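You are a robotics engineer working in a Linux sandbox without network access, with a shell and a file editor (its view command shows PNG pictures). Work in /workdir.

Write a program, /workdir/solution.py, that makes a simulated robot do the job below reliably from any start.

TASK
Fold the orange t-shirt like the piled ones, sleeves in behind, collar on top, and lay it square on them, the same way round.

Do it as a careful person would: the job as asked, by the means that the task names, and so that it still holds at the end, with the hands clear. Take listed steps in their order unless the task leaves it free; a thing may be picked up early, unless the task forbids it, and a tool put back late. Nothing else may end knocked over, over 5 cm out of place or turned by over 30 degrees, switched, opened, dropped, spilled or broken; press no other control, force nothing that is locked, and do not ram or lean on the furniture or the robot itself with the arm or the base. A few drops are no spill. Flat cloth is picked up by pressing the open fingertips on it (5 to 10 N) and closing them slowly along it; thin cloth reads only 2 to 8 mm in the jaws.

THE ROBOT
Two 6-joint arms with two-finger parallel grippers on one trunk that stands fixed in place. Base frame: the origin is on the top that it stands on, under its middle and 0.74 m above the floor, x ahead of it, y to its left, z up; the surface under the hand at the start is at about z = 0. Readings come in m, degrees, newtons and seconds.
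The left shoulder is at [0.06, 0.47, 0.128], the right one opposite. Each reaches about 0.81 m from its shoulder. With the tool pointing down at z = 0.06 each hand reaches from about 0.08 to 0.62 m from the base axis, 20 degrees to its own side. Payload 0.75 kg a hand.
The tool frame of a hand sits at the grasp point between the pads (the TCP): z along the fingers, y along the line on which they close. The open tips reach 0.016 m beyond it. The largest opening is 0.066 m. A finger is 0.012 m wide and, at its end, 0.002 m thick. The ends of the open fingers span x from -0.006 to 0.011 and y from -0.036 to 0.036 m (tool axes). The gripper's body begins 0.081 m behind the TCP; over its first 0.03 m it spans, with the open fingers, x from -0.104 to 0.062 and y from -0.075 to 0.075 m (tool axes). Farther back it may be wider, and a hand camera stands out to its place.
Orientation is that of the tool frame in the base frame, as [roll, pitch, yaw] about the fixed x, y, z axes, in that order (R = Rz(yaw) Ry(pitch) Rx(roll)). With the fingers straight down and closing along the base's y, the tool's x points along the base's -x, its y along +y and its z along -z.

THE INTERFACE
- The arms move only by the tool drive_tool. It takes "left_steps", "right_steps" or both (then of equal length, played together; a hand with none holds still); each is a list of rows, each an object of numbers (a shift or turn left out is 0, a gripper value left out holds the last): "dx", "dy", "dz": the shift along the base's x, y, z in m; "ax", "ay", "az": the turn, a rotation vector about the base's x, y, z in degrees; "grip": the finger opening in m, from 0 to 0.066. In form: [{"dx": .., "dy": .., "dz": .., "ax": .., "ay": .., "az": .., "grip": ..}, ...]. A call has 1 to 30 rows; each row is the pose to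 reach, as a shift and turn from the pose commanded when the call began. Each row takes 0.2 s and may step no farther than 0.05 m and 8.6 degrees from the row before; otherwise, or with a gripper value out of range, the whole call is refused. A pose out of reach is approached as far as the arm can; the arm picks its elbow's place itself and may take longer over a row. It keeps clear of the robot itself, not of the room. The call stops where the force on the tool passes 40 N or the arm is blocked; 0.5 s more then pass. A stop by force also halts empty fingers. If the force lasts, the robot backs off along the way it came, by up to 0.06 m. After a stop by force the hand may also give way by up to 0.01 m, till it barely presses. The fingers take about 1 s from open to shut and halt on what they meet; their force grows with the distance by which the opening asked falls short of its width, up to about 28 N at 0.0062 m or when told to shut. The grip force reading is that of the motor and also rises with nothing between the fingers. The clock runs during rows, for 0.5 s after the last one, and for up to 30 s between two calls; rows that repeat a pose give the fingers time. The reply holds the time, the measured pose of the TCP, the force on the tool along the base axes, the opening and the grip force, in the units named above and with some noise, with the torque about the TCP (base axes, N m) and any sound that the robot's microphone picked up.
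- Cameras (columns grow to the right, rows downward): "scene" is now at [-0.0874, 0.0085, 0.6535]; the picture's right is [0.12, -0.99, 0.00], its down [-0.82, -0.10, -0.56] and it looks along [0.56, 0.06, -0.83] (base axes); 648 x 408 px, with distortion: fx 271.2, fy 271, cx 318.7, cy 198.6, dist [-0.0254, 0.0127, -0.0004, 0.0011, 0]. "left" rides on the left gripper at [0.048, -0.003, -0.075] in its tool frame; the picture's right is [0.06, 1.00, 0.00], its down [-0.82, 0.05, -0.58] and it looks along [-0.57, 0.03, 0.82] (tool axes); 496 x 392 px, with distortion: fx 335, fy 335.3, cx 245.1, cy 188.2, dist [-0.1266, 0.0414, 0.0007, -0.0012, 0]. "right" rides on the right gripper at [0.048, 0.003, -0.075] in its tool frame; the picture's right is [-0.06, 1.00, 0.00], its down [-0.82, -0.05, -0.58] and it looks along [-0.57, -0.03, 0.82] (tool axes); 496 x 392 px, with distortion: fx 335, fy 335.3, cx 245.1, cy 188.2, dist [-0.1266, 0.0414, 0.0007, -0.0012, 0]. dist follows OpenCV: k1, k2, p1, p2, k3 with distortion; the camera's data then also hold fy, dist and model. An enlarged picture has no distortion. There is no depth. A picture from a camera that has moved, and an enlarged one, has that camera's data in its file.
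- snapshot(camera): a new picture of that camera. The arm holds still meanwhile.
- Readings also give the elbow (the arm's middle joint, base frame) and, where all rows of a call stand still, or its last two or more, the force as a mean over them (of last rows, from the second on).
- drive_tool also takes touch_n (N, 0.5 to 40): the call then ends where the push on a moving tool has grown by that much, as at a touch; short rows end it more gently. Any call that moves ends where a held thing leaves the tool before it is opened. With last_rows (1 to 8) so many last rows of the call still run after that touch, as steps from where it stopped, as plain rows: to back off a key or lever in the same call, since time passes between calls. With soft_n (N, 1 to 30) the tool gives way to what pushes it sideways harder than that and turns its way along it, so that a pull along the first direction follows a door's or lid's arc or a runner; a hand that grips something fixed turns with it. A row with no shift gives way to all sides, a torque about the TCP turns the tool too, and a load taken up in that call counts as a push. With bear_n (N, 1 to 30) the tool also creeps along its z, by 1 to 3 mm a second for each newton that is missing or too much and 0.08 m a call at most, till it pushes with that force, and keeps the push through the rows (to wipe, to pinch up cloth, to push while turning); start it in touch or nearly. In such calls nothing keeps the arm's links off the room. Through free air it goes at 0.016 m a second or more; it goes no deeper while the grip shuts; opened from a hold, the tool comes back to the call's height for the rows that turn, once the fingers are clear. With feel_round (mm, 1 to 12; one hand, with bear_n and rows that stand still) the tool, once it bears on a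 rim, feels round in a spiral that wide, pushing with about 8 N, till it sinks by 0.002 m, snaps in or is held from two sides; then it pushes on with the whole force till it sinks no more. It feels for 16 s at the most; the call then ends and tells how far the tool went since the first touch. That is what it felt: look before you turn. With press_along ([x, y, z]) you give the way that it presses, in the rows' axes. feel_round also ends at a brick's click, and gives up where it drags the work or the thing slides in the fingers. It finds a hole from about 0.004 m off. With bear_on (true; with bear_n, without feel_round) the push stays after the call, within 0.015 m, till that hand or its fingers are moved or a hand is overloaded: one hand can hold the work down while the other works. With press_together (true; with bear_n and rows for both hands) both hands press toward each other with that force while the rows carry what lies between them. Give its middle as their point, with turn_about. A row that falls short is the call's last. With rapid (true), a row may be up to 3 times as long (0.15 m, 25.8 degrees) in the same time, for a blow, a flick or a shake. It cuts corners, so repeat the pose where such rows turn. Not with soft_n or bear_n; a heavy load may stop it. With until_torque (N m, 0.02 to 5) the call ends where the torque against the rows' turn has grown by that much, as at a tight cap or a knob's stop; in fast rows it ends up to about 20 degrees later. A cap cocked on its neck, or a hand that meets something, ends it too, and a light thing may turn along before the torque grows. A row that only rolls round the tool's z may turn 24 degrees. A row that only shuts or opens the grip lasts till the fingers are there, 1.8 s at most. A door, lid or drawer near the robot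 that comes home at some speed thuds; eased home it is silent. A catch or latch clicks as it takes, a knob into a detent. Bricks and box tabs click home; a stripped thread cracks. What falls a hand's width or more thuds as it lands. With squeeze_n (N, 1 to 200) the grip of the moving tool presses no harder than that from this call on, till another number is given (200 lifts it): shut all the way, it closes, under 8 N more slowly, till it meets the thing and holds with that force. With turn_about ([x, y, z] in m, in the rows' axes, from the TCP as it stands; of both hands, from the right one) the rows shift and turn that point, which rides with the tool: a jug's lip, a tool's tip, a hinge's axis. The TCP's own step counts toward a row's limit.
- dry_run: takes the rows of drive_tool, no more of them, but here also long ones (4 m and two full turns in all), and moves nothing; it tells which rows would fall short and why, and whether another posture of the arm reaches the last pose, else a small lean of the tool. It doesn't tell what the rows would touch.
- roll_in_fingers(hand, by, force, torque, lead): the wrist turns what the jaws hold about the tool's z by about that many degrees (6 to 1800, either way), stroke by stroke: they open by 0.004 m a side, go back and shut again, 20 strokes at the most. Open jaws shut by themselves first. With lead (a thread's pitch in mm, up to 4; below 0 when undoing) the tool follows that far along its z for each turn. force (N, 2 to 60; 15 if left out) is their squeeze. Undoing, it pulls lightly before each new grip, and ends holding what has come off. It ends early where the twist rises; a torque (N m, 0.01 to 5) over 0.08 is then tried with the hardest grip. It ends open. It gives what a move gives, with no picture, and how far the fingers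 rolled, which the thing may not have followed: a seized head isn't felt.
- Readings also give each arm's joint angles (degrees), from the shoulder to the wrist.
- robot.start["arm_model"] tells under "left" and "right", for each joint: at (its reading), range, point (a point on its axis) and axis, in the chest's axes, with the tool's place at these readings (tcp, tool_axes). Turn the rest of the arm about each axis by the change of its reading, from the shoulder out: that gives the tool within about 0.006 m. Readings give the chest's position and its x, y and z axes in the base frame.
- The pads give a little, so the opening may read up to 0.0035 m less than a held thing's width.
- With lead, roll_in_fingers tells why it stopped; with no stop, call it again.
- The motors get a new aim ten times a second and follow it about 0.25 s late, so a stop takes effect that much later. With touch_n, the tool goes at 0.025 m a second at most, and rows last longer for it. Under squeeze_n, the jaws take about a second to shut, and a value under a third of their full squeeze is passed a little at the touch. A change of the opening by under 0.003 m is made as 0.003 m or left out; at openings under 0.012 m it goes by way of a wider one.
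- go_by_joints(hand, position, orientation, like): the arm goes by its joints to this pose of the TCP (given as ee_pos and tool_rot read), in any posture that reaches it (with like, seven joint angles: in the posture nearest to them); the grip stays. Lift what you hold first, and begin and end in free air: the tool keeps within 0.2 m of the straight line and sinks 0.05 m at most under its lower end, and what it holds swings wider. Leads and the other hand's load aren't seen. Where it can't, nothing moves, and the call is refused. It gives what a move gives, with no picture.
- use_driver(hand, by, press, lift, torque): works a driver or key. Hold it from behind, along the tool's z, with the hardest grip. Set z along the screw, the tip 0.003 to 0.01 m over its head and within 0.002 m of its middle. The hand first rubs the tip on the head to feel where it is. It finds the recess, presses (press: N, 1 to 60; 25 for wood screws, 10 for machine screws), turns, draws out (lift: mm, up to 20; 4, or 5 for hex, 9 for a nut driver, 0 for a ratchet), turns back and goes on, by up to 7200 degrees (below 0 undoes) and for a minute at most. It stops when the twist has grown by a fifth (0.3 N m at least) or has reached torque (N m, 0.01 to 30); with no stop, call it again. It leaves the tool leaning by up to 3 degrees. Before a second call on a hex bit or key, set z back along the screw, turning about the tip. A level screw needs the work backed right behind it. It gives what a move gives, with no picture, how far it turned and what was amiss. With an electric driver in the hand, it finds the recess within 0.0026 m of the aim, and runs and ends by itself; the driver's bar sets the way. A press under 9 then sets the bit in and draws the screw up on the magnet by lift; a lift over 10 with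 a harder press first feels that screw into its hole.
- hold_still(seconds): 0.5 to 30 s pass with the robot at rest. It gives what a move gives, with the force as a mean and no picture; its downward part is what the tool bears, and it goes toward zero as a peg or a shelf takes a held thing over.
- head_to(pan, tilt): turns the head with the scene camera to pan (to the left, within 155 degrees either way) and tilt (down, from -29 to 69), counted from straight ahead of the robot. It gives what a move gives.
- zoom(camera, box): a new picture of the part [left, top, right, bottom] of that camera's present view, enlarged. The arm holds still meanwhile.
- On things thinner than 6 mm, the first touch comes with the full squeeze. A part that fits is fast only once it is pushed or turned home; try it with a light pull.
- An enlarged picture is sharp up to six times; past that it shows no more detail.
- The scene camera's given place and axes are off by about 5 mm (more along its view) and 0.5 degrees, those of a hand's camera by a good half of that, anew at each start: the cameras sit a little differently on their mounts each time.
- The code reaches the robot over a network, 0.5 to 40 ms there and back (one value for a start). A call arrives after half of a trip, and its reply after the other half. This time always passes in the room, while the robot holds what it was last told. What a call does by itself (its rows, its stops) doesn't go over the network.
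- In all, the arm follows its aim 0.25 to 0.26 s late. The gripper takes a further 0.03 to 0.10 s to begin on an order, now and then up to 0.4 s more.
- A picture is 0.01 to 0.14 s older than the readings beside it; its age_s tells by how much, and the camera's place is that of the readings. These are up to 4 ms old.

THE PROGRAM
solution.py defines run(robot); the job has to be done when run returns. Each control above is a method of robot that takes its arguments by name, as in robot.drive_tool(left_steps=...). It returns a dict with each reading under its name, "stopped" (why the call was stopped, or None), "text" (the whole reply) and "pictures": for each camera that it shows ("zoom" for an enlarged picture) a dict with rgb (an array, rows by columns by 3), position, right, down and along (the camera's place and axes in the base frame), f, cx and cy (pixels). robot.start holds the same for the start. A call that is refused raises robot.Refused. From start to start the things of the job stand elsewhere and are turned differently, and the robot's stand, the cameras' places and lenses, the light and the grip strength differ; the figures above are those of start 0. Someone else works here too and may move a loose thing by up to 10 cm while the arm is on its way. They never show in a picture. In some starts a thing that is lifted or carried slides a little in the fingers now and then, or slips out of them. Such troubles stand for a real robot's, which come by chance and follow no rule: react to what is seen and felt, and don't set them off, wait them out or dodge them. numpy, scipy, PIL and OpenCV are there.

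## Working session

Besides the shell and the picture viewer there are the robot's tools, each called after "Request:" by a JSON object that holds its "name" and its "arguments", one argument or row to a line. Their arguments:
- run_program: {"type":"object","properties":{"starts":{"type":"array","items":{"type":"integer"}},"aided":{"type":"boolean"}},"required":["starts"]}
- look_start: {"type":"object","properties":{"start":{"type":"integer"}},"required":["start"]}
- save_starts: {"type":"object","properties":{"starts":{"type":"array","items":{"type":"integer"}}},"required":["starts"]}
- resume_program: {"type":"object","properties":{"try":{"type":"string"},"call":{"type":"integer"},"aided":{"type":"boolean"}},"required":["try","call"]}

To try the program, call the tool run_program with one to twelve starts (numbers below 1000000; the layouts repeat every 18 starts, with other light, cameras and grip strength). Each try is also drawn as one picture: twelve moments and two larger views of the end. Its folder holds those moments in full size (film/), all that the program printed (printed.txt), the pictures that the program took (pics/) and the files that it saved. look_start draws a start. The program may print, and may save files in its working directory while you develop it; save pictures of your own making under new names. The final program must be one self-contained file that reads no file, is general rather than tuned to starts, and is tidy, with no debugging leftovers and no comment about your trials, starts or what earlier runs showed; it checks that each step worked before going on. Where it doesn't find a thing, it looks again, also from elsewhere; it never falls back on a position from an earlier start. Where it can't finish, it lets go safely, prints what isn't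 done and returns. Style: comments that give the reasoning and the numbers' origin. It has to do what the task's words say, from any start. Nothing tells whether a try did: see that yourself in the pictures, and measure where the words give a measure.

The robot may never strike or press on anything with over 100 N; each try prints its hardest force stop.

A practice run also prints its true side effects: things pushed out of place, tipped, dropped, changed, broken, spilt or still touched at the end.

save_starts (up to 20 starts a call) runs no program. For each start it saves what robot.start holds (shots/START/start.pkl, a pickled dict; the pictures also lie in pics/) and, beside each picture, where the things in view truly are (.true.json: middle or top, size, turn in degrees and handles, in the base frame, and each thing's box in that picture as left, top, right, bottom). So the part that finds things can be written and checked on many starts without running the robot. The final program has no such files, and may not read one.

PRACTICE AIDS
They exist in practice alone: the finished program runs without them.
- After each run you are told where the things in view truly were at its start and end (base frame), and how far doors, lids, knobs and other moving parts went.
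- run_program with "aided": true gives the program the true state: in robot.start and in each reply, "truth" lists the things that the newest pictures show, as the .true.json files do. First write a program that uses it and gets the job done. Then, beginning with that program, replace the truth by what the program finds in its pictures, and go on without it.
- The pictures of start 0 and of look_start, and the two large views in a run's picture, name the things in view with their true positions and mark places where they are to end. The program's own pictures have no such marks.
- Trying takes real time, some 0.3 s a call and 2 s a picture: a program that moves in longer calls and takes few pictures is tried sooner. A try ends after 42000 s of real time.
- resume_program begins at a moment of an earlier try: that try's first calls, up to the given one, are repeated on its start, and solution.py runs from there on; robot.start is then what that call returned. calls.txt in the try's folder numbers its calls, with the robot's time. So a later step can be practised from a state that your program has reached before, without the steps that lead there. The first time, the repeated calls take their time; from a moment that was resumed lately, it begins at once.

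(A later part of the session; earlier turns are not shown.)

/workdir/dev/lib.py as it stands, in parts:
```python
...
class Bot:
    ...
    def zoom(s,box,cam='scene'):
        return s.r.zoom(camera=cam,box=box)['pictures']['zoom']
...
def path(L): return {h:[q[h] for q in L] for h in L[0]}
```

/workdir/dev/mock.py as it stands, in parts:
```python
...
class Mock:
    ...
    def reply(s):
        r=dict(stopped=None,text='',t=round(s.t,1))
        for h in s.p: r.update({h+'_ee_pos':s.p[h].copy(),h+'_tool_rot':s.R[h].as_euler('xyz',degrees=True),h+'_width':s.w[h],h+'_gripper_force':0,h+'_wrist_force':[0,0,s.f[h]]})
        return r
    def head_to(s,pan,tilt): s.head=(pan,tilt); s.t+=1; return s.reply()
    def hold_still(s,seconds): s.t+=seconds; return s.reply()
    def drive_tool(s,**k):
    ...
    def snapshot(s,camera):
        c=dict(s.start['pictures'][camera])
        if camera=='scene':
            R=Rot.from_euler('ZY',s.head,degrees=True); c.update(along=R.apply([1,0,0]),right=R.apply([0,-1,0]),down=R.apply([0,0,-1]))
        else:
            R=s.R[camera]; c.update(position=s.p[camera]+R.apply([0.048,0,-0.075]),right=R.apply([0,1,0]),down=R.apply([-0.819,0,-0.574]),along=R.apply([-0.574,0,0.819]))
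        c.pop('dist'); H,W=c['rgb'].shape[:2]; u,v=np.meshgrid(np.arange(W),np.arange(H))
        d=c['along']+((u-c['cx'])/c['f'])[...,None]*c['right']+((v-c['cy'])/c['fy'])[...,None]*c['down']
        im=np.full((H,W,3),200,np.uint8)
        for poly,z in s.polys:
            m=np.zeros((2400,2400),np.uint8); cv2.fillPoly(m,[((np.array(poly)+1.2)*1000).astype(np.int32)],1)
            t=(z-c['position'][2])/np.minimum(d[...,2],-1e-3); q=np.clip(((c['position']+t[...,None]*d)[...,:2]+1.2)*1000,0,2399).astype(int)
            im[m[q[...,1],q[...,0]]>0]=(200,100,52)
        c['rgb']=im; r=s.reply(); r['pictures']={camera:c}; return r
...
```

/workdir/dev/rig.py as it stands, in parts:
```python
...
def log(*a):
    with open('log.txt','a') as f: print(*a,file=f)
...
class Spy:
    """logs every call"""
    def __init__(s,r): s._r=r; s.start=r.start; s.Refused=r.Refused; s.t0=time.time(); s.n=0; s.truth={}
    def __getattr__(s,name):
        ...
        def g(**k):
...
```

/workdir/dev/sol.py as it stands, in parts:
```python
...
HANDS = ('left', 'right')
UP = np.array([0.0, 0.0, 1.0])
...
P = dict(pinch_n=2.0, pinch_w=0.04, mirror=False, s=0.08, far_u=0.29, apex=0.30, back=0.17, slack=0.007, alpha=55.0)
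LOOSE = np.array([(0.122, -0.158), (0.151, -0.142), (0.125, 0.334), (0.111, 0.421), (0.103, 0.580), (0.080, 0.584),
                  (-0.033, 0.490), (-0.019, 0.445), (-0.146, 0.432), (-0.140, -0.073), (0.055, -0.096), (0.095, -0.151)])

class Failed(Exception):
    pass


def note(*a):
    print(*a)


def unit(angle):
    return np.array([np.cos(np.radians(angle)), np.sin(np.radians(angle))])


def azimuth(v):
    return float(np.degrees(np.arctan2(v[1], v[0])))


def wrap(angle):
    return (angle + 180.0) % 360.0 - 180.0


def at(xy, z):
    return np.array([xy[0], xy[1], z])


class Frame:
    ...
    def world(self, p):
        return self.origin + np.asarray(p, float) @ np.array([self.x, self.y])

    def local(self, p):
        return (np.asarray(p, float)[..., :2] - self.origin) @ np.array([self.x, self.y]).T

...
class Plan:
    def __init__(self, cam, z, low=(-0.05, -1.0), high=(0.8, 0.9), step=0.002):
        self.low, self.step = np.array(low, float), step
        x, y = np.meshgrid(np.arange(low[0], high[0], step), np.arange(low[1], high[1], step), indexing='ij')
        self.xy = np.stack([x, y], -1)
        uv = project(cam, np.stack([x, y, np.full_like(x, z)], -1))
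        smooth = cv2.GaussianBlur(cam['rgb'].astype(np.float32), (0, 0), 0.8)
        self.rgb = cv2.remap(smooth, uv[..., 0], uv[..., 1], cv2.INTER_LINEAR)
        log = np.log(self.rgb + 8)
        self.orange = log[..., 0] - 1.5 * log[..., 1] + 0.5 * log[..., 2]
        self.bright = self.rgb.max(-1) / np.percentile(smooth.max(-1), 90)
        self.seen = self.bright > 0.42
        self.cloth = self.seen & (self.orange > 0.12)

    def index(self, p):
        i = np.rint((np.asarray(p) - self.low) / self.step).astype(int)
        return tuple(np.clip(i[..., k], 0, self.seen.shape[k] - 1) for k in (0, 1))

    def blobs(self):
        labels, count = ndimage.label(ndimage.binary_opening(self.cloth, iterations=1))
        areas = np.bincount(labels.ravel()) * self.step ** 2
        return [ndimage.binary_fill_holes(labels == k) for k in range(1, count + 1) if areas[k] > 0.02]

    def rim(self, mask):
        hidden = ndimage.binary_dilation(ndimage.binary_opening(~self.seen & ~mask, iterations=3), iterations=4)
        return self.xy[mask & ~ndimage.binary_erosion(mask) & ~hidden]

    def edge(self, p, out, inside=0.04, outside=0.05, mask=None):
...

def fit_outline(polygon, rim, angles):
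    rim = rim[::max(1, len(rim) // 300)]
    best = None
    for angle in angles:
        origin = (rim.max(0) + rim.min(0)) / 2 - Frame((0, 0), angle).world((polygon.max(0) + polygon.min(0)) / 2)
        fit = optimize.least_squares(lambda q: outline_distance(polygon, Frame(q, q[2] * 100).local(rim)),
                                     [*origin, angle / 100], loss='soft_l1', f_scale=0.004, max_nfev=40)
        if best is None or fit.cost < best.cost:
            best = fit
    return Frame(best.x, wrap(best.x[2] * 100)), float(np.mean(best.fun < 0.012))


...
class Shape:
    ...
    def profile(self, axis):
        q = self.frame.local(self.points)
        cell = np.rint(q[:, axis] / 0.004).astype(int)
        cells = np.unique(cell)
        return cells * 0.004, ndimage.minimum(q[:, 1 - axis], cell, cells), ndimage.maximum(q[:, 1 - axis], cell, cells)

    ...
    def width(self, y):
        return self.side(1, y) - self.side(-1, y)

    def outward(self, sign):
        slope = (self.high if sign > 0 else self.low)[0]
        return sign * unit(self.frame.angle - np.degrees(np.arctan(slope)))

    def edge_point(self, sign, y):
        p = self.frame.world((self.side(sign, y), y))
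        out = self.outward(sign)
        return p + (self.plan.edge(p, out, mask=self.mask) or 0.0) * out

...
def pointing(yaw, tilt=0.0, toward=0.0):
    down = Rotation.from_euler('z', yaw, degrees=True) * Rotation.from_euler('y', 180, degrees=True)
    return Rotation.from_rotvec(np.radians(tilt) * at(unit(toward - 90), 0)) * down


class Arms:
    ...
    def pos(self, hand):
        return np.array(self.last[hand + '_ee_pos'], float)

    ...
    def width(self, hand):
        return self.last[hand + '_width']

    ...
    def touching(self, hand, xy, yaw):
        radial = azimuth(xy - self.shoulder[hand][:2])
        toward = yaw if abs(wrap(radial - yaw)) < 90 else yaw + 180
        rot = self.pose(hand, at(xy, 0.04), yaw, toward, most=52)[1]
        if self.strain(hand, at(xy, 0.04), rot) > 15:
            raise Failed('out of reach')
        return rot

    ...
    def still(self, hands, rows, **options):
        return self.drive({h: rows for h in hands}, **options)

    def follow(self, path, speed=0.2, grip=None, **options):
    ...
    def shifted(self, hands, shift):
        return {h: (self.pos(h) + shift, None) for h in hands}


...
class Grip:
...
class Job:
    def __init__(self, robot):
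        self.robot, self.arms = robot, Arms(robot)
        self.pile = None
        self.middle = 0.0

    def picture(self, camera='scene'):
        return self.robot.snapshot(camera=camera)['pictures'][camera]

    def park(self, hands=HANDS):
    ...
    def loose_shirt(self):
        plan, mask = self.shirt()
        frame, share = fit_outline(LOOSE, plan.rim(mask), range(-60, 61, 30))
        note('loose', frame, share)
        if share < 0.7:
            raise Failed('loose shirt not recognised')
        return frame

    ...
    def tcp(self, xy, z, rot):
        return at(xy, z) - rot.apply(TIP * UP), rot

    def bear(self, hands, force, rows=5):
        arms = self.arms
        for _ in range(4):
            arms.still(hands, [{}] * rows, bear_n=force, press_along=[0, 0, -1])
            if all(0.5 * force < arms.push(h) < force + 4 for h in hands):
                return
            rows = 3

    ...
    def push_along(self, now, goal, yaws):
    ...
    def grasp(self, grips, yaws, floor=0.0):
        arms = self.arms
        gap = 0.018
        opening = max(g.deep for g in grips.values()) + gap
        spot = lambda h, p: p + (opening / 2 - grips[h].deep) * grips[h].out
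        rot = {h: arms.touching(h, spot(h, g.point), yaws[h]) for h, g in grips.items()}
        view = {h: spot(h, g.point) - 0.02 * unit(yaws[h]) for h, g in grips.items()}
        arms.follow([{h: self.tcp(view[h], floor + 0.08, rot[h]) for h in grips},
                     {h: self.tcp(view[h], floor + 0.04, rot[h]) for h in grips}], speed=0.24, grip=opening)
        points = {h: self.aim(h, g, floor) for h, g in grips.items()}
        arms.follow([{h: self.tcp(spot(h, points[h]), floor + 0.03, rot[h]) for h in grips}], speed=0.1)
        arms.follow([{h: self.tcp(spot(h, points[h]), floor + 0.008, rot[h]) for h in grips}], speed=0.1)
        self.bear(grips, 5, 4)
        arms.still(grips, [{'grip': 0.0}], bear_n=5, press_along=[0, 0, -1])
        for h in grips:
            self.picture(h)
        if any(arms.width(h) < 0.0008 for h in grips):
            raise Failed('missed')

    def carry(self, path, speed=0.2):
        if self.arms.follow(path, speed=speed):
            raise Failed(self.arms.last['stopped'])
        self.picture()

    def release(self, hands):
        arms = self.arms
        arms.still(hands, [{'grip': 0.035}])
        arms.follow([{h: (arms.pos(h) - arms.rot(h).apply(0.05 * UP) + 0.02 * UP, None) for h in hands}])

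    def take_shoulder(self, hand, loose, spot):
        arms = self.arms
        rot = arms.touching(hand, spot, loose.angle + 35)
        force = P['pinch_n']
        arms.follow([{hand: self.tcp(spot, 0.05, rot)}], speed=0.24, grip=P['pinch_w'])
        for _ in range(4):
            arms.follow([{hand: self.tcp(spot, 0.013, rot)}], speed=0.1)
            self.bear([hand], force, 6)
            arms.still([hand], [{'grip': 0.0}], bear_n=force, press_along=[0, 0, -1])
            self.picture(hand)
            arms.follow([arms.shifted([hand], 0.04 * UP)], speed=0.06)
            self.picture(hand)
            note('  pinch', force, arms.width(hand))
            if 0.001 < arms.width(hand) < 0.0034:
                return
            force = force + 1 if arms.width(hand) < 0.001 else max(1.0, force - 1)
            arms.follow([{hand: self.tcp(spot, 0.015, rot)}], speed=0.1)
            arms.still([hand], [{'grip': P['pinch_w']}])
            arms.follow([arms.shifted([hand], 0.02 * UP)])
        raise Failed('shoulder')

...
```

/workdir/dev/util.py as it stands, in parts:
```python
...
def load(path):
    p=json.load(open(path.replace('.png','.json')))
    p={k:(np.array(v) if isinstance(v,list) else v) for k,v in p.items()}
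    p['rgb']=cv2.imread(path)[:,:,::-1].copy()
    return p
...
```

View /workdir/view/a.png

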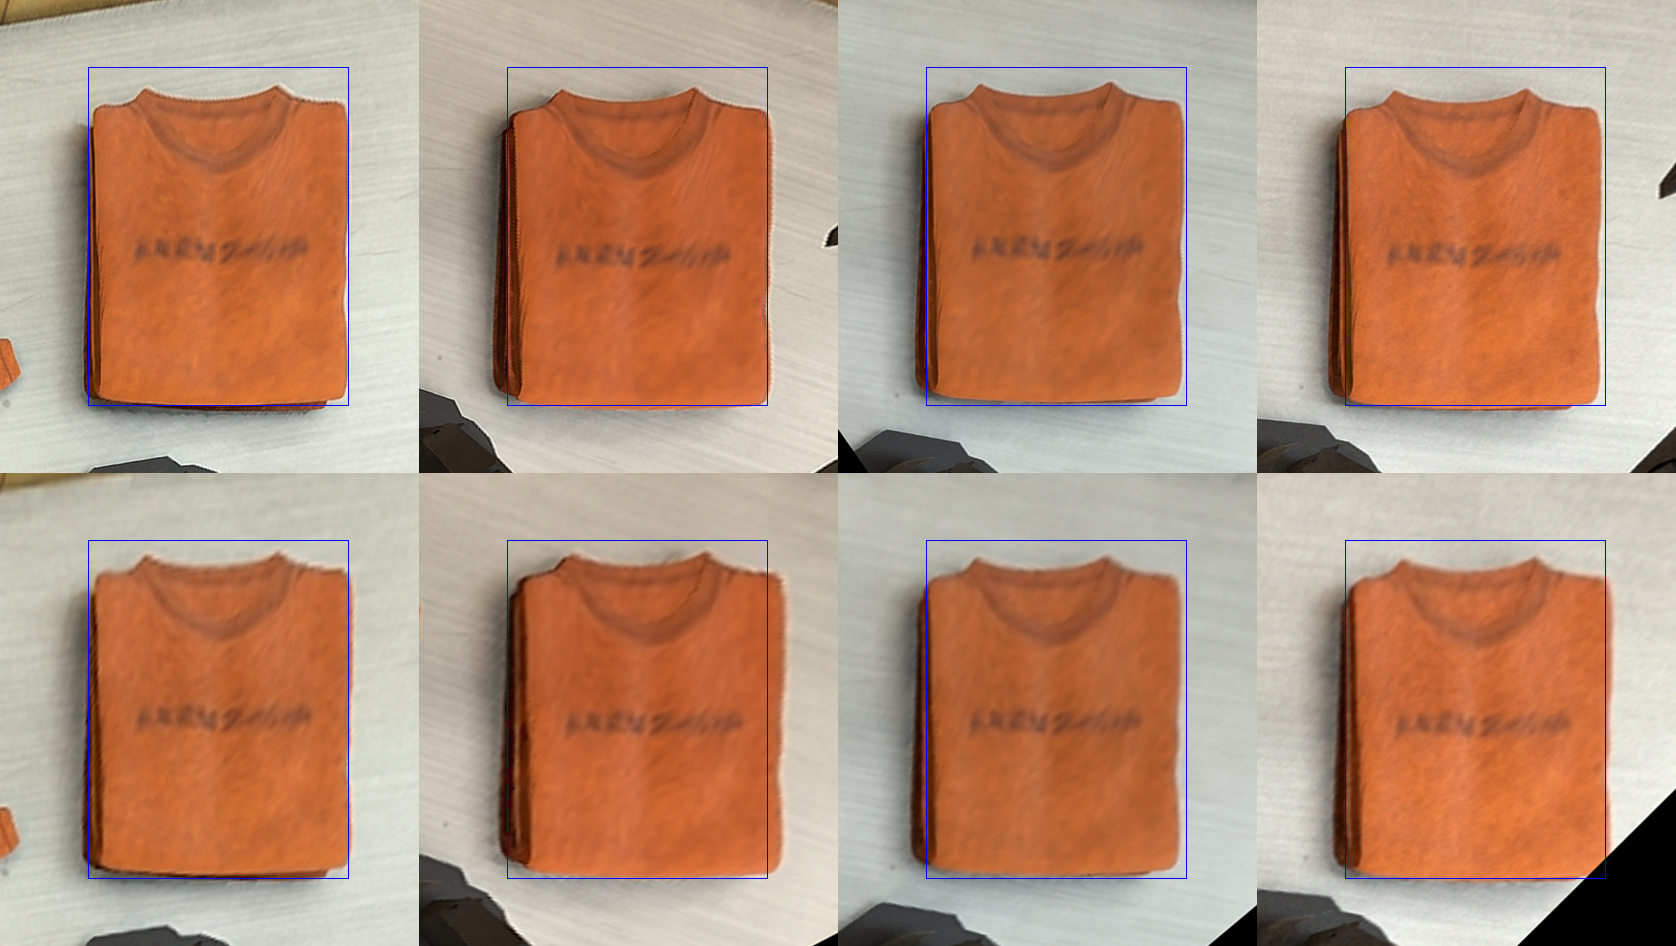

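```bash
cd /workdir; cp dev/sol.py dev/sol_008.py; python - <<'E'
s=open('dev/sol.py').read()
head=s[:s.index('    def take_shoulder(self, hand, loose, spot):')]
import re
head=re.sub(r"P = dict\(.*\)\n","P = dict(pinch_n=2.0, pinch_w=0.04, stop=0.055, far_u=0.31, apex=0.30, back=0.17, span=0.60, lean=20)\n",head)
head=head.replace('''

class Failed(Exception):''','''
PILED = np.array([(0.163, 0.084), (0.146, 0.102), (0.142, 0.13), (0.132, 0.137), (-0.182, 0.134), (-0.182, -0.138), (0.135, -0.141),
                  (0.145, -0.133), (0.149, -0.08), (0.165, -0.063), (0.152, -0.03), (0.148, 0.01), (0.151, 0.05)])
PILE_HALF = np.array([0.186, 0.143])
PILE_TOP = 0.039


class Failed(Exception):''',1)
head=head.replace('''        self.low, self.step = np.array(low, float), step
''','''        self.low, self.step, self.eye = np.array(low, float), step, np.array(cam['position'][:2])
''')
head=head.replace('''    def rim(self, mask):
        hidden = ndimage.binary_dilation(ndimage.binary_opening(~self.seen & ~mask, iterations=3), iterations=4)
        return self.xy[mask & ~ndimage.binary_erosion(mask) & ~hidden]
''','''    def rim(self, mask, averted=False):
        hidden = ndimage.binary_dilation(ndimage.binary_opening(~self.seen & ~mask, iterations=3), iterations=4)
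        rim = mask & ~ndimage.binary_erosion(mask) & ~hidden
        if averted:
            inward = np.stack(np.gradient(ndimage.gaussian_filter(mask.astype(float), 4)), -1)
            rim &= (inward * (self.xy - self.eye)).sum(-1) < 0
        return self.xy[rim]
''')
head=head.replace('''def fit_outline(polygon, rim, angles):
    rim = rim[::max(1, len(rim) // 300)]
    best = None
    for angle in angles:
        origin = (rim.max(0) + rim.min(0)) / 2 - Frame((0, 0), angle).world((polygon.max(0) + polygon.min(0)) / 2)
''','''def fit_outline(polygon, rim, angles, centre=None):
    rim = rim[::max(1, len(rim) // 300)]
    centre = (rim.max(0) + rim.min(0)) / 2 if centre is None else centre
    best = None
    for angle in angles:
        origin = centre - Frame((0, 0), angle).world((polygon.max(0) + polygon.min(0)) / 2)
''')
head=head.replace('''        self.middle = 0.0
''','''        self.home = None
''')
head=head.replace('''        for h in grips:
            self.picture(h)
        if any(arms.width(h) < 0.0008 for h in grips):
            raise Failed('missed')
''','''        self.tighten(grips)
        for h in grips:
            self.picture(h)
        if any(arms.width(h) < 0.0008 for h in grips):
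            raise Failed('missed')

    def tighten(self, hands):
        if any(self.arms.last[h + '_gripper_force'] < 18 for h in hands):
            self.arms.still(hands, [{'grip': 0.0}])
''')
tail='''    def find_pile(self, top=PILE_TOP):
        near = np.array([0.4, -0.6]) if self.pile is None else self.pile.origin
        self.robot.head_to(pan=0.6 * azimuth(near), tilt=46)
        plan = Plan(self.picture(), top)
        mask = min(plan.blobs(), key=lambda b: np.linalg.norm(plan.xy[b].mean(0) - near))
        self.pile, share = fit_outline(PILED, plan.rim(mask, averted=True), range(-30, 31, 15), plan.xy[mask].mean(0))
        note('pile', self.pile, share, getattr(self.robot, 'piles', ''))
        self.robot.head_to(pan=0, tilt=50)
        return self.pile

    def shove(self, goal):
        arms, now = self.arms, self.pile
        turn = np.radians(wrap(goal.angle - now.angle))
        chord = now.local(goal.origin)
        way = unit(azimuth(chord) - np.degrees(turn) / 2)
        length = np.linalg.norm(chord) / np.sinc(turn / 2 / np.pi)
        axis = int(abs(way[1]) > abs(way[0]))
        normal = np.sign(way[axis]) * np.eye(2)[axis]
        along = np.array([normal[1], -normal[0]])
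        depth = PILE_HALF[axis] + 0.006
        offset = (0.045 * turn / length - depth * (way @ along)) / (way @ normal)
        offset = np.clip(offset, 0.045 - PILE_HALF[1 - axis], PILE_HALF[1 - axis] - 0.045)
        note('  shove', now, goal, normal, offset)

        def pose(f, gap, z):
            frame = Frame(now.world(f * length * np.sinc(f * turn / 2 / np.pi) * unit(azimuth(way) + np.degrees(f * turn) / 2)), now.angle + np.degrees(f * turn))
            yaw = frame.angle + azimuth(normal)
            return {'right': arms.pose('right', at(frame.world(offset * along - (depth + gap) * normal), z), yaw, yaw, P['lean'])}
        arms.follow([{'right': (at(arms.pos('right'), max(0.14, arms.pos('right')[2])), None)}, pose(0, 0.03, 0.12), pose(0, 0.03, 0.008)], speed=0.24, grip=0.066)
        self.bear(['right'], 2)
        z = arms.tip('right')[2]
        arms.follow([pose(f, 0, z) for f in np.linspace(0, 1, 6)], speed=0.1, bear_n=2, press_along=[0, 0, -1])
        arms.follow([pose(1, 0.03, 0.02), pose(1, 0.04, 0.13)])
        self.pile = goal
        self.park(['right'])

    def take_shoulder(self, loose):
        arms = self.arms
        spot = loose.world((0.008, 0.023))
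        rot = arms.touching('left', spot, loose.angle + 19)
        force = P['pinch_n']
        arms.follow([{'left': self.tcp(spot, 0.05, rot)}], speed=0.24, grip=P['pinch_w'])
        for _ in range(4):
            arms.follow([{'left': self.tcp(spot, 0.013, rot)}], speed=0.1)
            self.bear(['left'], force, 6)
            arms.still(['left'], [{'grip': 0.0}], bear_n=force, press_along=[0, 0, -1])
            self.tighten(['left'])
            self.picture('left')
            note('  pinch', force, arms.width('left'))
            if 0.001 < arms.width('left') < 0.0047:
                return
            force = force + 1 if arms.width('left') < 0.001 else max(1.5, force - 1)
            arms.still(['left'], [{'grip': P['pinch_w']}])
            arms.follow([arms.shifted(['left'], 0.02 * UP)])
        raise Failed('shoulder')

    def first_side(self):
        arms = self.arms
        loose = self.loose_shirt()
        self.slide(loose, Frame((0.30, 0.02), -19), {'left': (0.037, 0.38), 'right': (0.035, 0.019)}, loose.angle)
        self.park()
        loose = self.loose_shirt()
        self.take_shoulder(loose)
        self.carry([arms.shifted(['left'], 0.06 * UP), {'left': (arms.pos('left') + [0, 0.12, 0.15], pointing(loose.angle - 21))}])
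        self.grasp({'right': Grip(loose.world((0.045, -0.094)), unit(loose.angle - 96), unit(loose.angle - 6))}, {'right': loose.angle - 6})
        fold = 0.165
        flap = {'left': 0.045, 'right': 0.08}
        y = {'left': P['span'] / 2, 'right': -P['span'] / 2}

        def tips(x, z, slack=0.0):
            return {h: arms.pose(h, np.array([fold + x(flap[h]), y[h] * (1 - slack), z(flap[h])]), -90, 0) for h in HANDS}

        def sheet(x, z, lean=0, slack=0.0):
            return tips(lambda f: x - f * np.sin(np.radians(lean)), lambda f: z + f * np.cos(np.radians(lean)), slack)
        self.carry([arms.shifted(HANDS, 0.05 * UP), sheet(0.17, 0.19, slack=0.17), sheet(0.22, 0.32), sheet(0.32, 0.47), sheet(0.42, 0.51)])
        stop = P['stop']
        self.carry([sheet(0.385, 0.41, 5), sheet(0.09, 0.13, 25) if stop > 0.1 else sheet(0.045, 0.075, 35), tips(lambda f: 0.5 * stop - 0.008 - f, lambda f: stop)])
        self.carry([tips(lambda f: 0.0, lambda f: max(0.9 * f + 0.005, 0.6 * stop)), tips(lambda f: 0.6 * f, lambda f: 0.5 * f + 0.01), tips(lambda f: f - 0.01, lambda f: 0.018)])
        self.release(HANDS)
        self.park()

    def sleeve(self):
        arms = self.arms
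        shape = self.shape(90, straight=0.33)
        y, low, _ = shape.profile(1)
        beyond = ndimage.uniform_filter1d(np.polyval(shape.low, y) - low, 3)
        k = int(np.argmax(beyond))
        note('  sleeve sticks out', beyond[k], 'at', shape.collar[1] - y[k])
        if beyond[k] < 0.014:
            return shape
        out = shape.outward(-1)
        deep = float(np.clip(beyond[k] - 0.012, 0.014, 0.026))
        fold = shape.frame.world((shape.side(-1, y[k]), y[k]))
        self.grasp({'left': Grip(fold + beyond[k] * out, out, deep=deep)}, {'left': shape.frame.angle - 90})
        arm = 0.14
        side = shape.collar[1] - 0.2 - y[k]
        tip = lambda x, z, f: {'left': arms.pose('left', at(fold - x * out + f * side * shape.frame.y, z), shape.frame.angle - 90)}
        self.carry([tip(-0.5 * beyond[k], 0.05, 0.2), tip(0.06, 0.9 * arm, 0.7), tip(0.06 + 0.6 * arm, 0.55 * arm, 1), tip(0.055 + arm, 0.02, 1)])
        self.release(['left'])
        self.park(['left'])
        return self.shape(90, straight=0.33)

    def second_side(self, shape):
        arms, top, hem = self.arms, 'left', 'right'
        frame = shape.frame
        x, _, head = shape.profile(0)
        station = min(shape.collar[0] + P['far_u'], x[-1] - 0.025)
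        near = np.abs(x - station + 0.01) < 0.025
        line = np.polyfit(x[near], head[near], 1)
        out = frame.angle + np.clip(90 + np.degrees(np.arctan(line[0])), 45, 65)
        grips = {top: Grip(frame.world((station, np.polyval(line, station))), unit(out)),
                 hem: Grip(shape.edge_point(1, shape.end(1, False) + 0.018), shape.outward(1), -frame.y)}
        yaws = {top: out - 90, hem: frame.angle + 90}
        self.grasp(grips, yaws)
        # frame of the strip: origin in the middle of the shoulder line
        low = np.arctan(shape.low[0])
        strip = Frame(frame.world((shape.side(-1, shape.collar[1] - 0.06) + 0.14, shape.collar[1] - 0.06)), frame.angle - np.degrees(low))
        held = {h: strip.local(arms.tip(h)) for h in HANDS}
        fold = 0.14 + 0.015
        flap = {h: held[h][0] - fold for h in HANDS}
        turn = {top: 2 * wrap(strip.angle - out), hem: 0.0}
        note('  flap', flap, turn)
        more = dict.fromkeys(HANDS, 0.0)

        def tips(across, up, f, z=0.016):
            return {h: arms.pose(h, at(strip.world((fold + across * flap[h] - more[h], held[h][1])), z + up * flap[h]), yaws[h] + f * turn[h]) for h in HANDS}
        self.carry([tips(0.95, 0.15, 0.05), tips(0.55, 0.55, 0.25), tips(0, 0.85, 0.5), tips(-0.45, 0.5, 0.75), tips(-0.85, 0.05, 1)])
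        plan = Plan(self.picture(), 0.008)
        stations, widths = [], []
        for y in np.arange(-0.16, -0.52, -0.04):
            ends = [plan.edge(strip.world((side * 0.16, y)), side * strip.x, 0.06, 0.08) for side in (1, -1)]
            if None not in ends:
                stations.append(y)
                widths.append(0.32 + sum(ends))
        note('  widths', np.round(stations, 2), np.round(widths, 3))
        if len(stations) >= 4:
            more = dict.fromkeys(HANDS, float(np.clip(2 * (np.median(widths) - 0.282), 0, 0.06)))
        self.carry([tips(-0.85, 0, 1)])
        yaws = {h: yaws[h] + turn[h] for h in HANDS}
        strip = Frame(strip.world((0.015, 0)), strip.angle)
        self.push_along(strip, Frame(Frame((0.305, -0.115), -10).world((0, 0.63)), -10), yaws)
        self.release(HANDS)
        self.park()

    def halve(self):
        arms = self.arms
        shape = self.shape(80)
        along, deep = shape.frame.y, 0.026
        grips = {}
        for h, sign in zip(HANDS, (-1, 1)):
            y = shape.end(sign, False)
            grips[h] = Grip(shape.frame.world((shape.side(sign, y + 0.04) - sign * 0.022, y)), -along, shape.outward(sign), 0.022, deep)
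        angle = azimuth(along)
        yaws = {'left': angle - 90, 'right': angle + 90}
        self.grasp(grips, yaws)
        frame = Frame((arms.tip('left') + arms.tip('right')) / 2, angle)
        side = {h: frame.local(arms.tip(h))[1] for h in HANDS}
        more = dict.fromkeys(HANDS, 0.0)
        tips = lambda x, z: {h: arms.pose(h, at(frame.world((x + more[h], side[h])), z), yaws[h]) for h in HANDS}
        apex, back = P['apex'], P['back']
        self.carry([tips(-0.01, 0.05), tips(-0.6 * back, 0.5 * apex), tips(-back, apex)])
        end = -back + 0.635 - 0.72 * apex
        goal = end - deep - 0.005
        self.carry([tips(goal - 0.31, min(apex, 0.29)), tips(goal - 0.16, 0.17), tips(goal - 0.07, 0.075)])
        for h in HANDS:
            p = frame.world((end, side[h] * 0.85))
            found = Plan(self.picture(h), 0.004, p - 0.15, p + 0.15, 0.001).edge(p, along, 0.08, 0.09)
            note('  end', h, found)
            more[h] = found
        known = [m for m in more.values() if m is not None] or [0.0]
        more = {h: np.mean(known) for h in HANDS}
        self.carry([tips(goal - 0.025, 0.035), tips(goal, 0.022)])
        self.release(HANDS)
        self.park()

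    def aside(self):
        shape = self.shape(80, 0.012)
        self.slide(shape.frame, Frame((0.345, 0.175), 110), {'left': (0.085, 0.08), 'right': (-0.085, -0.08)}, shape.frame.angle - 47, 0.025)
        self.park()
        self.shape(200, 0.012)

    def fetch(self):
        self.home = self.find_pile()
        self.shove(Frame((0.365, -0.21), np.clip(self.home.angle + 12, 3, 20)))

    def place(self):
        arms = self.arms
        pile = self.find_pile()
        shape = self.shape(200, 0.012)
        grips, goal, deep = {}, {}, 0.044
        middle = (shape.collar[1] + shape.foot) / 2
        centre = (shape.side(1, middle) + shape.side(-1, middle)) / 2
        for h, sign in zip(HANDS, (1, -1)):
            y = shape.end(sign, True)
            x = shape.side(sign, y - 0.04) - sign * 0.026
            grips[h] = Grip(shape.frame.world((x, y)), shape.frame.y, shape.outward(sign), 0.026, deep)
            goal[h] = np.array([y - deep - middle - 0.005, x - centre])
        hang = np.mean([g[0] for g in goal.values()]) + 0.005 + shape.length / 2
        note('  goal', goal, hang)
        angle = shape.frame.angle - 90
        self.grasp(grips, {'left': angle - 90, 'right': angle + 90})
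        start = Frame((arms.tip('left') + arms.tip('right')) / 2, angle)
        span = np.linalg.norm(arms.tip('left') - arms.tip('right'))
        up = lambda x, z: {h: arms.pose(h, at(start.world((x, side * span / 2)), z), start.angle - side * 90) for h, side in zip(HANDS, (1, -1))}
        over = lambda x, z: {h: arms.pose(h, at(pile.world(goal[h] + (x, 0)), PILE_TOP + z), pile.angle - side * 90) for h, side in zip(HANDS, (1, -1))}
        self.carry([up(0.01, 0.06), up(0.08, 0.24), up(0.12, hang + 0.07)])
        self.carry([over(-hang - 0.01, hang + 0.03)])
        self.carry([over(-hang - 0.005, hang - 0.005), over(-0.62 * hang, 0.76 * hang)], 0.12)
        self.carry([over(-0.22 * hang, 0.3 * hang), over(-0.03, 0.05)], 0.12)
        for h in HANDS:
            self.picture(h)
        self.carry([over(0, 0.022)], 0.1)
        self.release(HANDS)
        self.park()
        self.robot.zoom(camera='scene', box=[300, 120, 540, 340])

    def restore(self):
        self.find_pile(0.055)
        self.shove(self.home)
        self.find_pile(0.055)
'''
open('dev/sol.py','w').write(head+tail)
r=open('dev/rig.py').read()
r=r.replace("            who=[","            if r.get('truth'): s.piles=[(t['centre'],t['yaw']+90) for t in r['truth'] if 'folded' in t['name']]\n            who=[").replace("s.truth={}","s.truth={}; s.piles=''")
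open('dev/rig.py','w').write(r)
m=open('dev/mock.py').read()
m=m.replace("    def hold_still(","    def zoom(s,**k): return s.reply()\n    def hold_still(").replace("h+'_gripper_force':0","h+'_gripper_force':28").replace("for poly,z in s.polys:","for poly,z in s.polys+getattr(s,'pile',[]):")
open('dev/mock.py','w').write(m)
E
cat > dev/t2.py <<'E'
import sys; sys.path.insert(0,'/workdir/dev')
import mock,sol,rig; from sol import *
rig.log=print
half=np.array([(-0.143,-0.63),(0.2485,-0.63),(0.2485,-0.25),(0.31,-0.25),(0.373,-0.11),(0.214,0),(0.093,0.043),(0.077,0.06),(0.04,0.038),(-0.04,0.038),(-0.077,0.06),(-0.093,0.043),(-0.143,0.025)])
sleeve=np.array([(-0.1,0),(-0.2,-0.08),(-0.17,-0.22),(-0.1,-0.25)])
for v,pile in [(dict(),Frame((0.47,-0.68),-19)),(dict(stop=0.14,apex=0.38,back=0.1,far_u=0.35),Frame((0.34,-0.56),19))]:
    P.update(v); print('=====',v)
    m=mock.Mock(); job=Job(rig.Spy(m) if len(sys.argv)>1 else m); m.pile=[(pile.world(PILED),0.039)]
    m.polys=[(Frame((0.44,-0.22),5).world(LOOSE),0.006)]
    old,olds=job.slide,job.shove
    def slide(now,goal,*a):
        old(now,goal,*a); m.polys=[(goal.world(now.local(m.polys[0][0])),0.006)]
    def shove(goal): olds(goal); m.pile=[(goal.world(PILED),0.039)]
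    job.slide,job.shove=slide,shove
    job.park(); job.find_pile(); job.first_side(); print('-- second')
    f=Frame((0.308,0.31),0); m.polys=[(f.world(half),0.006),(f.world(sleeve),0.006)]; job.sleeve(); m.polys.pop(); job.second_side(job.sleeve()); print('-- halve')
    m.polys=[(Frame(Frame((0.305,-0.115),-10).world((0,0.63)),-10).world(mock.strip(0.143,0.143,0.69)+[0,0.06]),0.006)]; job.halve()
    m.polys=[(Frame((0.345,0.16),-10).world(mock.strip(0.143,0.143,0.36)),0.006)]
    for n in ('aside','fetch','place','restore'): print('--',n); getattr(job,n)()
    print('t',m.t)
E
python dev/t2.py 2>&1 | grep -v aim | cut -c1-220
cat > /tmp/pf.py <<'E'
import sys,glob,ast; sys.path.insert(0,'/workdir/dev')
import util; from sol import *
for r in sorted(glob.glob('runs/00[78]_*')):
  t=ast.literal_eval([l for l in open(r+'/log.txt') if l.startswith("{'name")][0]); fr=Frame(t['centre'],t['yaw']+90); o=[]
  for f in sorted(glob.glob(r+'/pics/*_scene.png'))[1:3]:
    plan=Plan(util.load(f),0.039); mask=min(plan.blobs(),key=lambda b:np.linalg.norm(plan.xy[b].mean(0)-(0.4,-0.6)))
    p,sh=fit_outline(PILED,plan.rim(mask,averted=True),range(-30,31,15),plan.xy[mask].mean(0)); o.append(f'{(fr.local(p.origin)*1000).round()} {p.angle-fr.angle:5.1f} {sh:.2f}')
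  print(r,o)
E
python /tmp/pf.py
```

```text
===== {}
pile Frame([ 0.471 -0.682], -18.9) 1.0 
loose Frame([ 0.44 -0.22], 5.0) 1.0
loose Frame([0.3  0.02], -19.0) 1.0
  pinch 2.0 0.0025
   !! right 1 [ 0.1  -0.3   0.07] roll 165 ... [ 0.1  -0.3   0.07] roll 165
-- second
Shape Frame([0.37  0.025], 0.0) length 0.691 widths 0.392 0.392 collar->low 0.144 ->high 0.248 notch 0.019 area 0.289
  sleeve sticks out 0.05799999999999994 at 0.1437565851494484
Shape Frame([0.37  0.025], 0.0) length 0.691 widths 0.392 0.392 collar->low 0.144 ->high 0.248 notch 0.019 area 0.289
Shape Frame([0.376 0.021], -0.0) length 0.691 widths 0.392 0.392 collar->low 0.142 ->high 0.250 notch 0.019 area 0.281
  sleeve sticks out 8.326672684688674e-17 at 0.6840545527076896
  flap {'left': np.float64(0.15423903466325262), 'right': np.float64(0.09199999999999997)} {'left': np.float64(-110.609692937532), 'right': 0.0}
  widths [] []
-- halve
Shape Frame([0.363 0.215], -10.0) length 0.690 widths 0.288 0.287 collar->low 0.148 ->high 0.140 notch 0.020 area 0.195
  end left None
  end right None
-- aside
Shape Frame([ 0.309 -0.026], -10.0) length 0.357 widths 0.286 0.285 collar->low 0.143 ->high 0.143 notch 0.020 area 0.098
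Shape Frame([0.34  0.176], 109.9) length 0.358 widths 0.284 0.286 collar->low 0.142 ->high 0.142 notch 0.021 area 0.098
-- fetch
pile Frame([ 0.471 -0.682], -18.9) 1.0 
  shove Frame([ 0.471 -0.682], -18.9) Frame([ 0.365 -0.21 ], 3.0) [0. 1.] 0.09394973261823635
-- place
pile Frame([ 0.366 -0.211], 3.0) 1.0 
Shape Frame([0.34  0.176], 109.9) length 0.358 widths 0.284 0.286 collar->low 0.142 ->high 0.142 notch 0.021 area 0.098
  goal {'left': array([0.10409181, 0.1160105 ]), 'right': array([ 0.10309955, -0.11603728])} 0.2877551516356404
-- restore
pile Frame([ 0.351 -0.202], 2.8) 1.0 
  shove Frame([ 0.351 -0.202], 2.8) Frame([ 0.471 -0.682], -18.9) [-0. -1.] 0.023544560069626748
pile Frame([ 0.456 -0.662], -19.0) 1.0 
t 185.6
===== {'stop': 0.14, 'apex': 0.38, 'back': 0.1, 'far_u': 0.35}
pile Frame([ 0.341 -0.561], 18.9) 1.0 
loose Frame([ 0.44 -0.22], 5.0) 1.0
loose Frame([0.3  0.02], -19.0) 1.0
  pinch 2.0 0.0025
-- second
Shape Frame([0.37  0.025], 0.0) length 0.691 widths 0.392 0.392 collar->low 0.144 ->high 0.248 notch 0.019 area 0.289
  sleeve sticks out 0.05799999999999994 at 0.1437565851494484
Shape Frame([0.37  0.025], 0.0) length 0.691 widths 0.392 0.392 collar->low 0.144 ->high 0.248 notch 0.019 area 0.289
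Shape Frame([0.376 0.021], -0.0) length 0.691 widths 0.392 0.392 collar->low 0.142 ->high 0.250 notch 0.019 area 0.281
  sleeve sticks out 8.326672684688674e-17 at 0.6840545527076896
  flap {'left': np.float64(0.19130106021578203), 'right': np.float64(0.09199999999999997)} {'left': np.float64(-112.32976035509716), 'right': 0.0}
  widths [] []
-- halve
Shape Frame([0.363 0.215], -10.0) length 0.690 widths 0.288 0.287 collar->low 0.148 ->high 0.140 notch 0.020 area 0.195
  end left None
  end right None
-- aside
Shape Frame([ 0.309 -0.026], -10.0) length 0.357 widths 0.286 0.285 collar->low 0.143 ->high 0.143 notch 0.020 area 0.098
Shape Frame([0.34  0.176], 109.9) length 0.358 widths 0.284 0.286 collar->low 0.142 ->high 0.142 notch 0.021 area 0.098
-- fetch
pile Frame([ 0.341 -0.561], 18.9) 1.0 
  shove Frame([ 0.341 -0.561], 18.9) Frame([ 0.365 -0.21 ], 20.0) [0. 1.] -0.06174523489709681
   !! right 1 [ 0.34 -0.76  0.02] roll -160 ... [ 0.34 -0.76  0.02] roll -160
   !! right 5 [ 0.34 -0.76  0.02] roll -160 ... [ 0.34 -0.76  0.02] roll -160
   !! right 1 [ 0.34 -0.74  0.02] roll -160 ... [ 0.34 -0.74  0.02] roll -160
-- place
pile Frame([ 0.366 -0.211], 20.0) 1.0 
Shape Frame([0.34  0.176], 109.9) length 0.358 widths 0.284 0.286 collar->low 0.142 ->high 0.142 notch 0.021 area 0.098
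  goal {'left': array([0.10409181, 0.1160105 ]), 'right': array([ 0.10309955, -0.11603728])} 0.2877551516356404
-- restore
pile Frame([ 0.35  -0.203], 19.9) 1.0 
  shove Frame([ 0.35  -0.203], 19.9) Frame([ 0.341 -0.561], 18.9) [-0. -1.] -0.0587927346680976
pile Frame([ 0.328 -0.546], 18.9) 1.0 
t 181.20000000000002
runs/007_start0 ['[ 3. -2.]   0.0 1.00', '[ 8. -5.]   0.1 1.00']
runs/007_start1 ['[ 2. -9.]  -0.2 1.00', '[  9. -21.]  -0.7 1.00']
runs/007_start13 ['[1. 2.]  -0.1 1.00', '[ 4. -8.]  -0.2 1.00']
runs/007_start17 ['[ 0. -4.]  -0.6 1.00', '[  2. -11.]  -0.3 1.00']
runs/007_start3 ['[12.  1.]  -0.1 1.00', '[10.  1.]  -0.3 1.00']
runs/007_start6 ['[-3.  7.]  -0.8 1.00', '[-4.  7.]  -0.6 1.00']
runs/007_start8 ['[-4. 12.]  -0.1 1.00', '[-7. 11.]  -0.0 1.00']
runs/007_start9 ['[7. 1.]  -0.3 1.00', '[4. 5.]  -0.1 1.00']
runs/008_start0 ['[ 3. -2.]   0.1 1.00', '[2. 7.]   0.2 1.00']
runs/008_start1 ['[ 2. -9.]  -0.2 1.00', '[  9. -21.]  -0.8 1.00']
runs/008_start13 ['[1. 2.]  -0.1 1.00', '[ 4. -8.]  -0.1 1.00']
runs/008_start17 ['[ 0. -4.]  -0.6 1.00', '[  2. -11.]  -0.3 1.00']
runs/008_start2 ['[-3. 10.]  -0.3 1.00', '[-6.  9.]  -0.2 1.00']
runs/008_start3 ['[12.  1.]  -0.2 1.00', '[10.  1.]  -0.3 1.00']
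runs/008_start6 ['[-3.  7.]  -0.8 1.00', '[-4.  7.]  -0.6 1.00']
runs/008_start8 ['[-4. 12.]  -0.1 1.00', '[-7. 11.]   0.0 1.00']
runs/008_start9 ['[7. 1.]  -0.3 1.00', '[4. 5.]  -0.2 1.00']
```

```bash
cd /workdir && ls . dev runs | head -150 && cat solution.py && cat dev/rig.py
```

```text
.:
dev
pics
runs
shots
solution.py
start0
view

dev:
__pycache__
after.py
grid.py
lib.py
mock.py
mont.py
piles.py
rig.py
seg0.py
seg1.py
sheet.py
sol.py
sol_007.py
sol_008.py
t1.py
t2.py
tops.py
util.py

runs:
002_start1
003_start0
004_start0
005_start1
005_start14
005_start17
005_start6
005_start9
006_start1
006_start13
006_start14
006_start3
006_start6
006_start8
007_start0
007_start1
007_start13
007_start17
007_start3
007_start6
007_start8
007_start9
008_start0
008_start1
008_start13
008_start17
008_start2
008_start3
008_start6
008_start8
008_start9
import sys; sys.path.insert(0,'/workdir/dev')
import rig, sol, traceback, numpy as np
from sol import *
V={1:dict(s=0.08),
   3:dict(s=0.05,apex=0.38,back=0.1,far_u=0.25),
   8:dict(s=0.065,far_u=0.34,apex=0.26,back=0.2),
   2:dict(s=0.095,pinch_n=2.5),
   9:dict(mirror=True,s=0.08),
   13:dict(mirror=True,s=0.05,apex=0.38,back=0.1,far_u=0.25),
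   17:dict(mirror=True,s=0.095,far_u=0.34,apex=0.26,back=0.2,pinch_n=2.5)}
def piles(spy):
    r=spy.snapshot(camera='scene'); rig.log('TRUTH',[(t['centre'],t['yaw']) for t in r['truth'] if 'folded' in t['name']])
def push_test(job,spy):
    arms,pile=job.arms,job.pile; spy.head_to(pan=-45,tilt=42)
    p=lambda y,z,x=0:{'right':arms.pose('right',at(pile.world((x,y)),z),pile.angle-90)}
    arms.follow([p(-0.19,0.1),p(-0.19,0.01)],grip=0.06)
    for y in (-0.14,-0.12,-0.08):
        arms.follow([p(y,0.01)],speed=0.05,touch_n=15); rig.log(arms.last['right_wrist_force']); piles(spy)
    arms.follow([p(-0.2,0.02),p(-0.2,0.1),p(0.05,0.1),p(0.05,0.05)],grip=0.04)
    job.bear(['right'],5); piles(spy)
    arms.follow([{'right':(arms.pos('right')+[0,-0.06,0],None)}],speed=0.1,bear_n=5,press_along=[0,0,-1]); rig.log(arms.last['right_wrist_force']); piles(spy)
    arms.follow([arms.shifted(['right'],0.1*UP)])
def drag_test(job,spy):
    arms,pile=job.arms,job.pile
    loose=job.loose_shirt(); c=loose.world((-0.14,-0.073)); out=loose.angle-135
    job.grasp({'right':Grip(c-0.008*unit(out),unit(out),deep=0.034)},{'right':out+90})
    spy.head_to(pan=-35,tilt=45)
    p=lambda x,y,z:{'right':arms.pose('right',at(pile.world((x,y)),z),pile.angle)}
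    for q in [(-0.05,0.2,0.06),(0,0.08,0.056),(0,-0.03,0.053),(0,-0.14,0.053)]:
        job.carry([p(*q)],0.12); rig.log(arms.last['right_wrist_force'])
    piles(spy); job.release(['right'])
    arms.follow([p(0,0.02,0.1),p(0,0.02,0.055)],grip=0.03); job.bear(['right'],3); piles(spy)
    arms.follow([{'right':(arms.pos('right')+[0.04,-0.05,0],None)}],speed=0.1,bear_n=3,press_along=[0,0,-1]); piles(spy)
    arms.follow([arms.shifted(['right'],0.1*UP)]); piles(spy)
def run(robot):
    n=rig.start_no(); sol.note=rig.log; sol.P.update(V.get(n,{})); rig.log(sol.P)
    spy=rig.Spy(robot); job=sol.Job(spy)
    try:
        job.park(); spy.head_to(pan=-45,tilt=42); job.picture()
        t=spy.truth['folded work t-shirt']; rig.log(t); job.pile=sol.Frame(t['centre'],t['yaw']+90)
        spy.head_to(pan=-5,tilt=50)
        if n==0: return push_test(job,spy)
        if n==6: return drag_test(job,spy)
        job.first_side(); job.second_side(); job.halve()
        if not P['mirror']: job.flip()
        job.transfer(); piles(spy); spy.zoom(camera='scene',box=[230,70,490,260])
    except Exception:
        rig.log(traceback.format_exc()); job.picture()
import sys,os,time,traceback,numpy as np
sys.path.insert(0,'/workdir/dev')
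def log(*a):
    with open('log.txt','a') as f: print(*a,file=f)
def start_no(): return int(os.getcwd().split('start')[-1].split('_')[0])
class Spy:
    """logs every call"""
    def __init__(s,r): s._r=r; s.start=r.start; s.Refused=r.Refused; s.t0=time.time(); s.n=0; s.truth={}; s.piles=''
    def __getattr__(s,name):
        f=getattr(s._r,name)
        def g(**k):
            r=f(**k); s.n+=1
            for t in r.get('truth',[]): s.truth.setdefault(t['name'],t)
            if r.get('truth'): s.piles=[(t['centre'],t['yaw']+90) for t in r['truth'] if 'folded' in t['name']]
            who=[fr.name for fr in traceback.extract_stack()[-6:-1] if fr.name not in('drive','follow','still','run','<dictcomp>','<module>','picture')][-2:]
            if name=='drive_tool':
                hs=[h for h in('left','right') if h+'_steps' in k]
                log(f"{s.n:3d} {'.'.join(who):22s} t={r['t']} ({time.time()-s.t0:.0f}s)",' | '.join(f"{h[0].upper()} {np.round(np.array(r[h+'_ee_pos'])*1000).astype(int)} Fz {r[h+'_wrist_force'][2]} w {r[h+'_width']*1000:.1f}/{r[h+'_gripper_force']:.0f}" for h in hs),r['stopped'] or '')
                extra=[l for l in r['text'].split('\n') if l and not l.startswith(('t:','left_','right_','chest','head','stopped')) and 'joints allow' not in l]
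                if extra: log('      >',' '.join(extra)[:260])
            elif name in('snapshot','zoom'): log(f"{s.n:3d}   [{k['camera'] if name=='snapshot' else 'zoom'}]")
            return r
        return g
```

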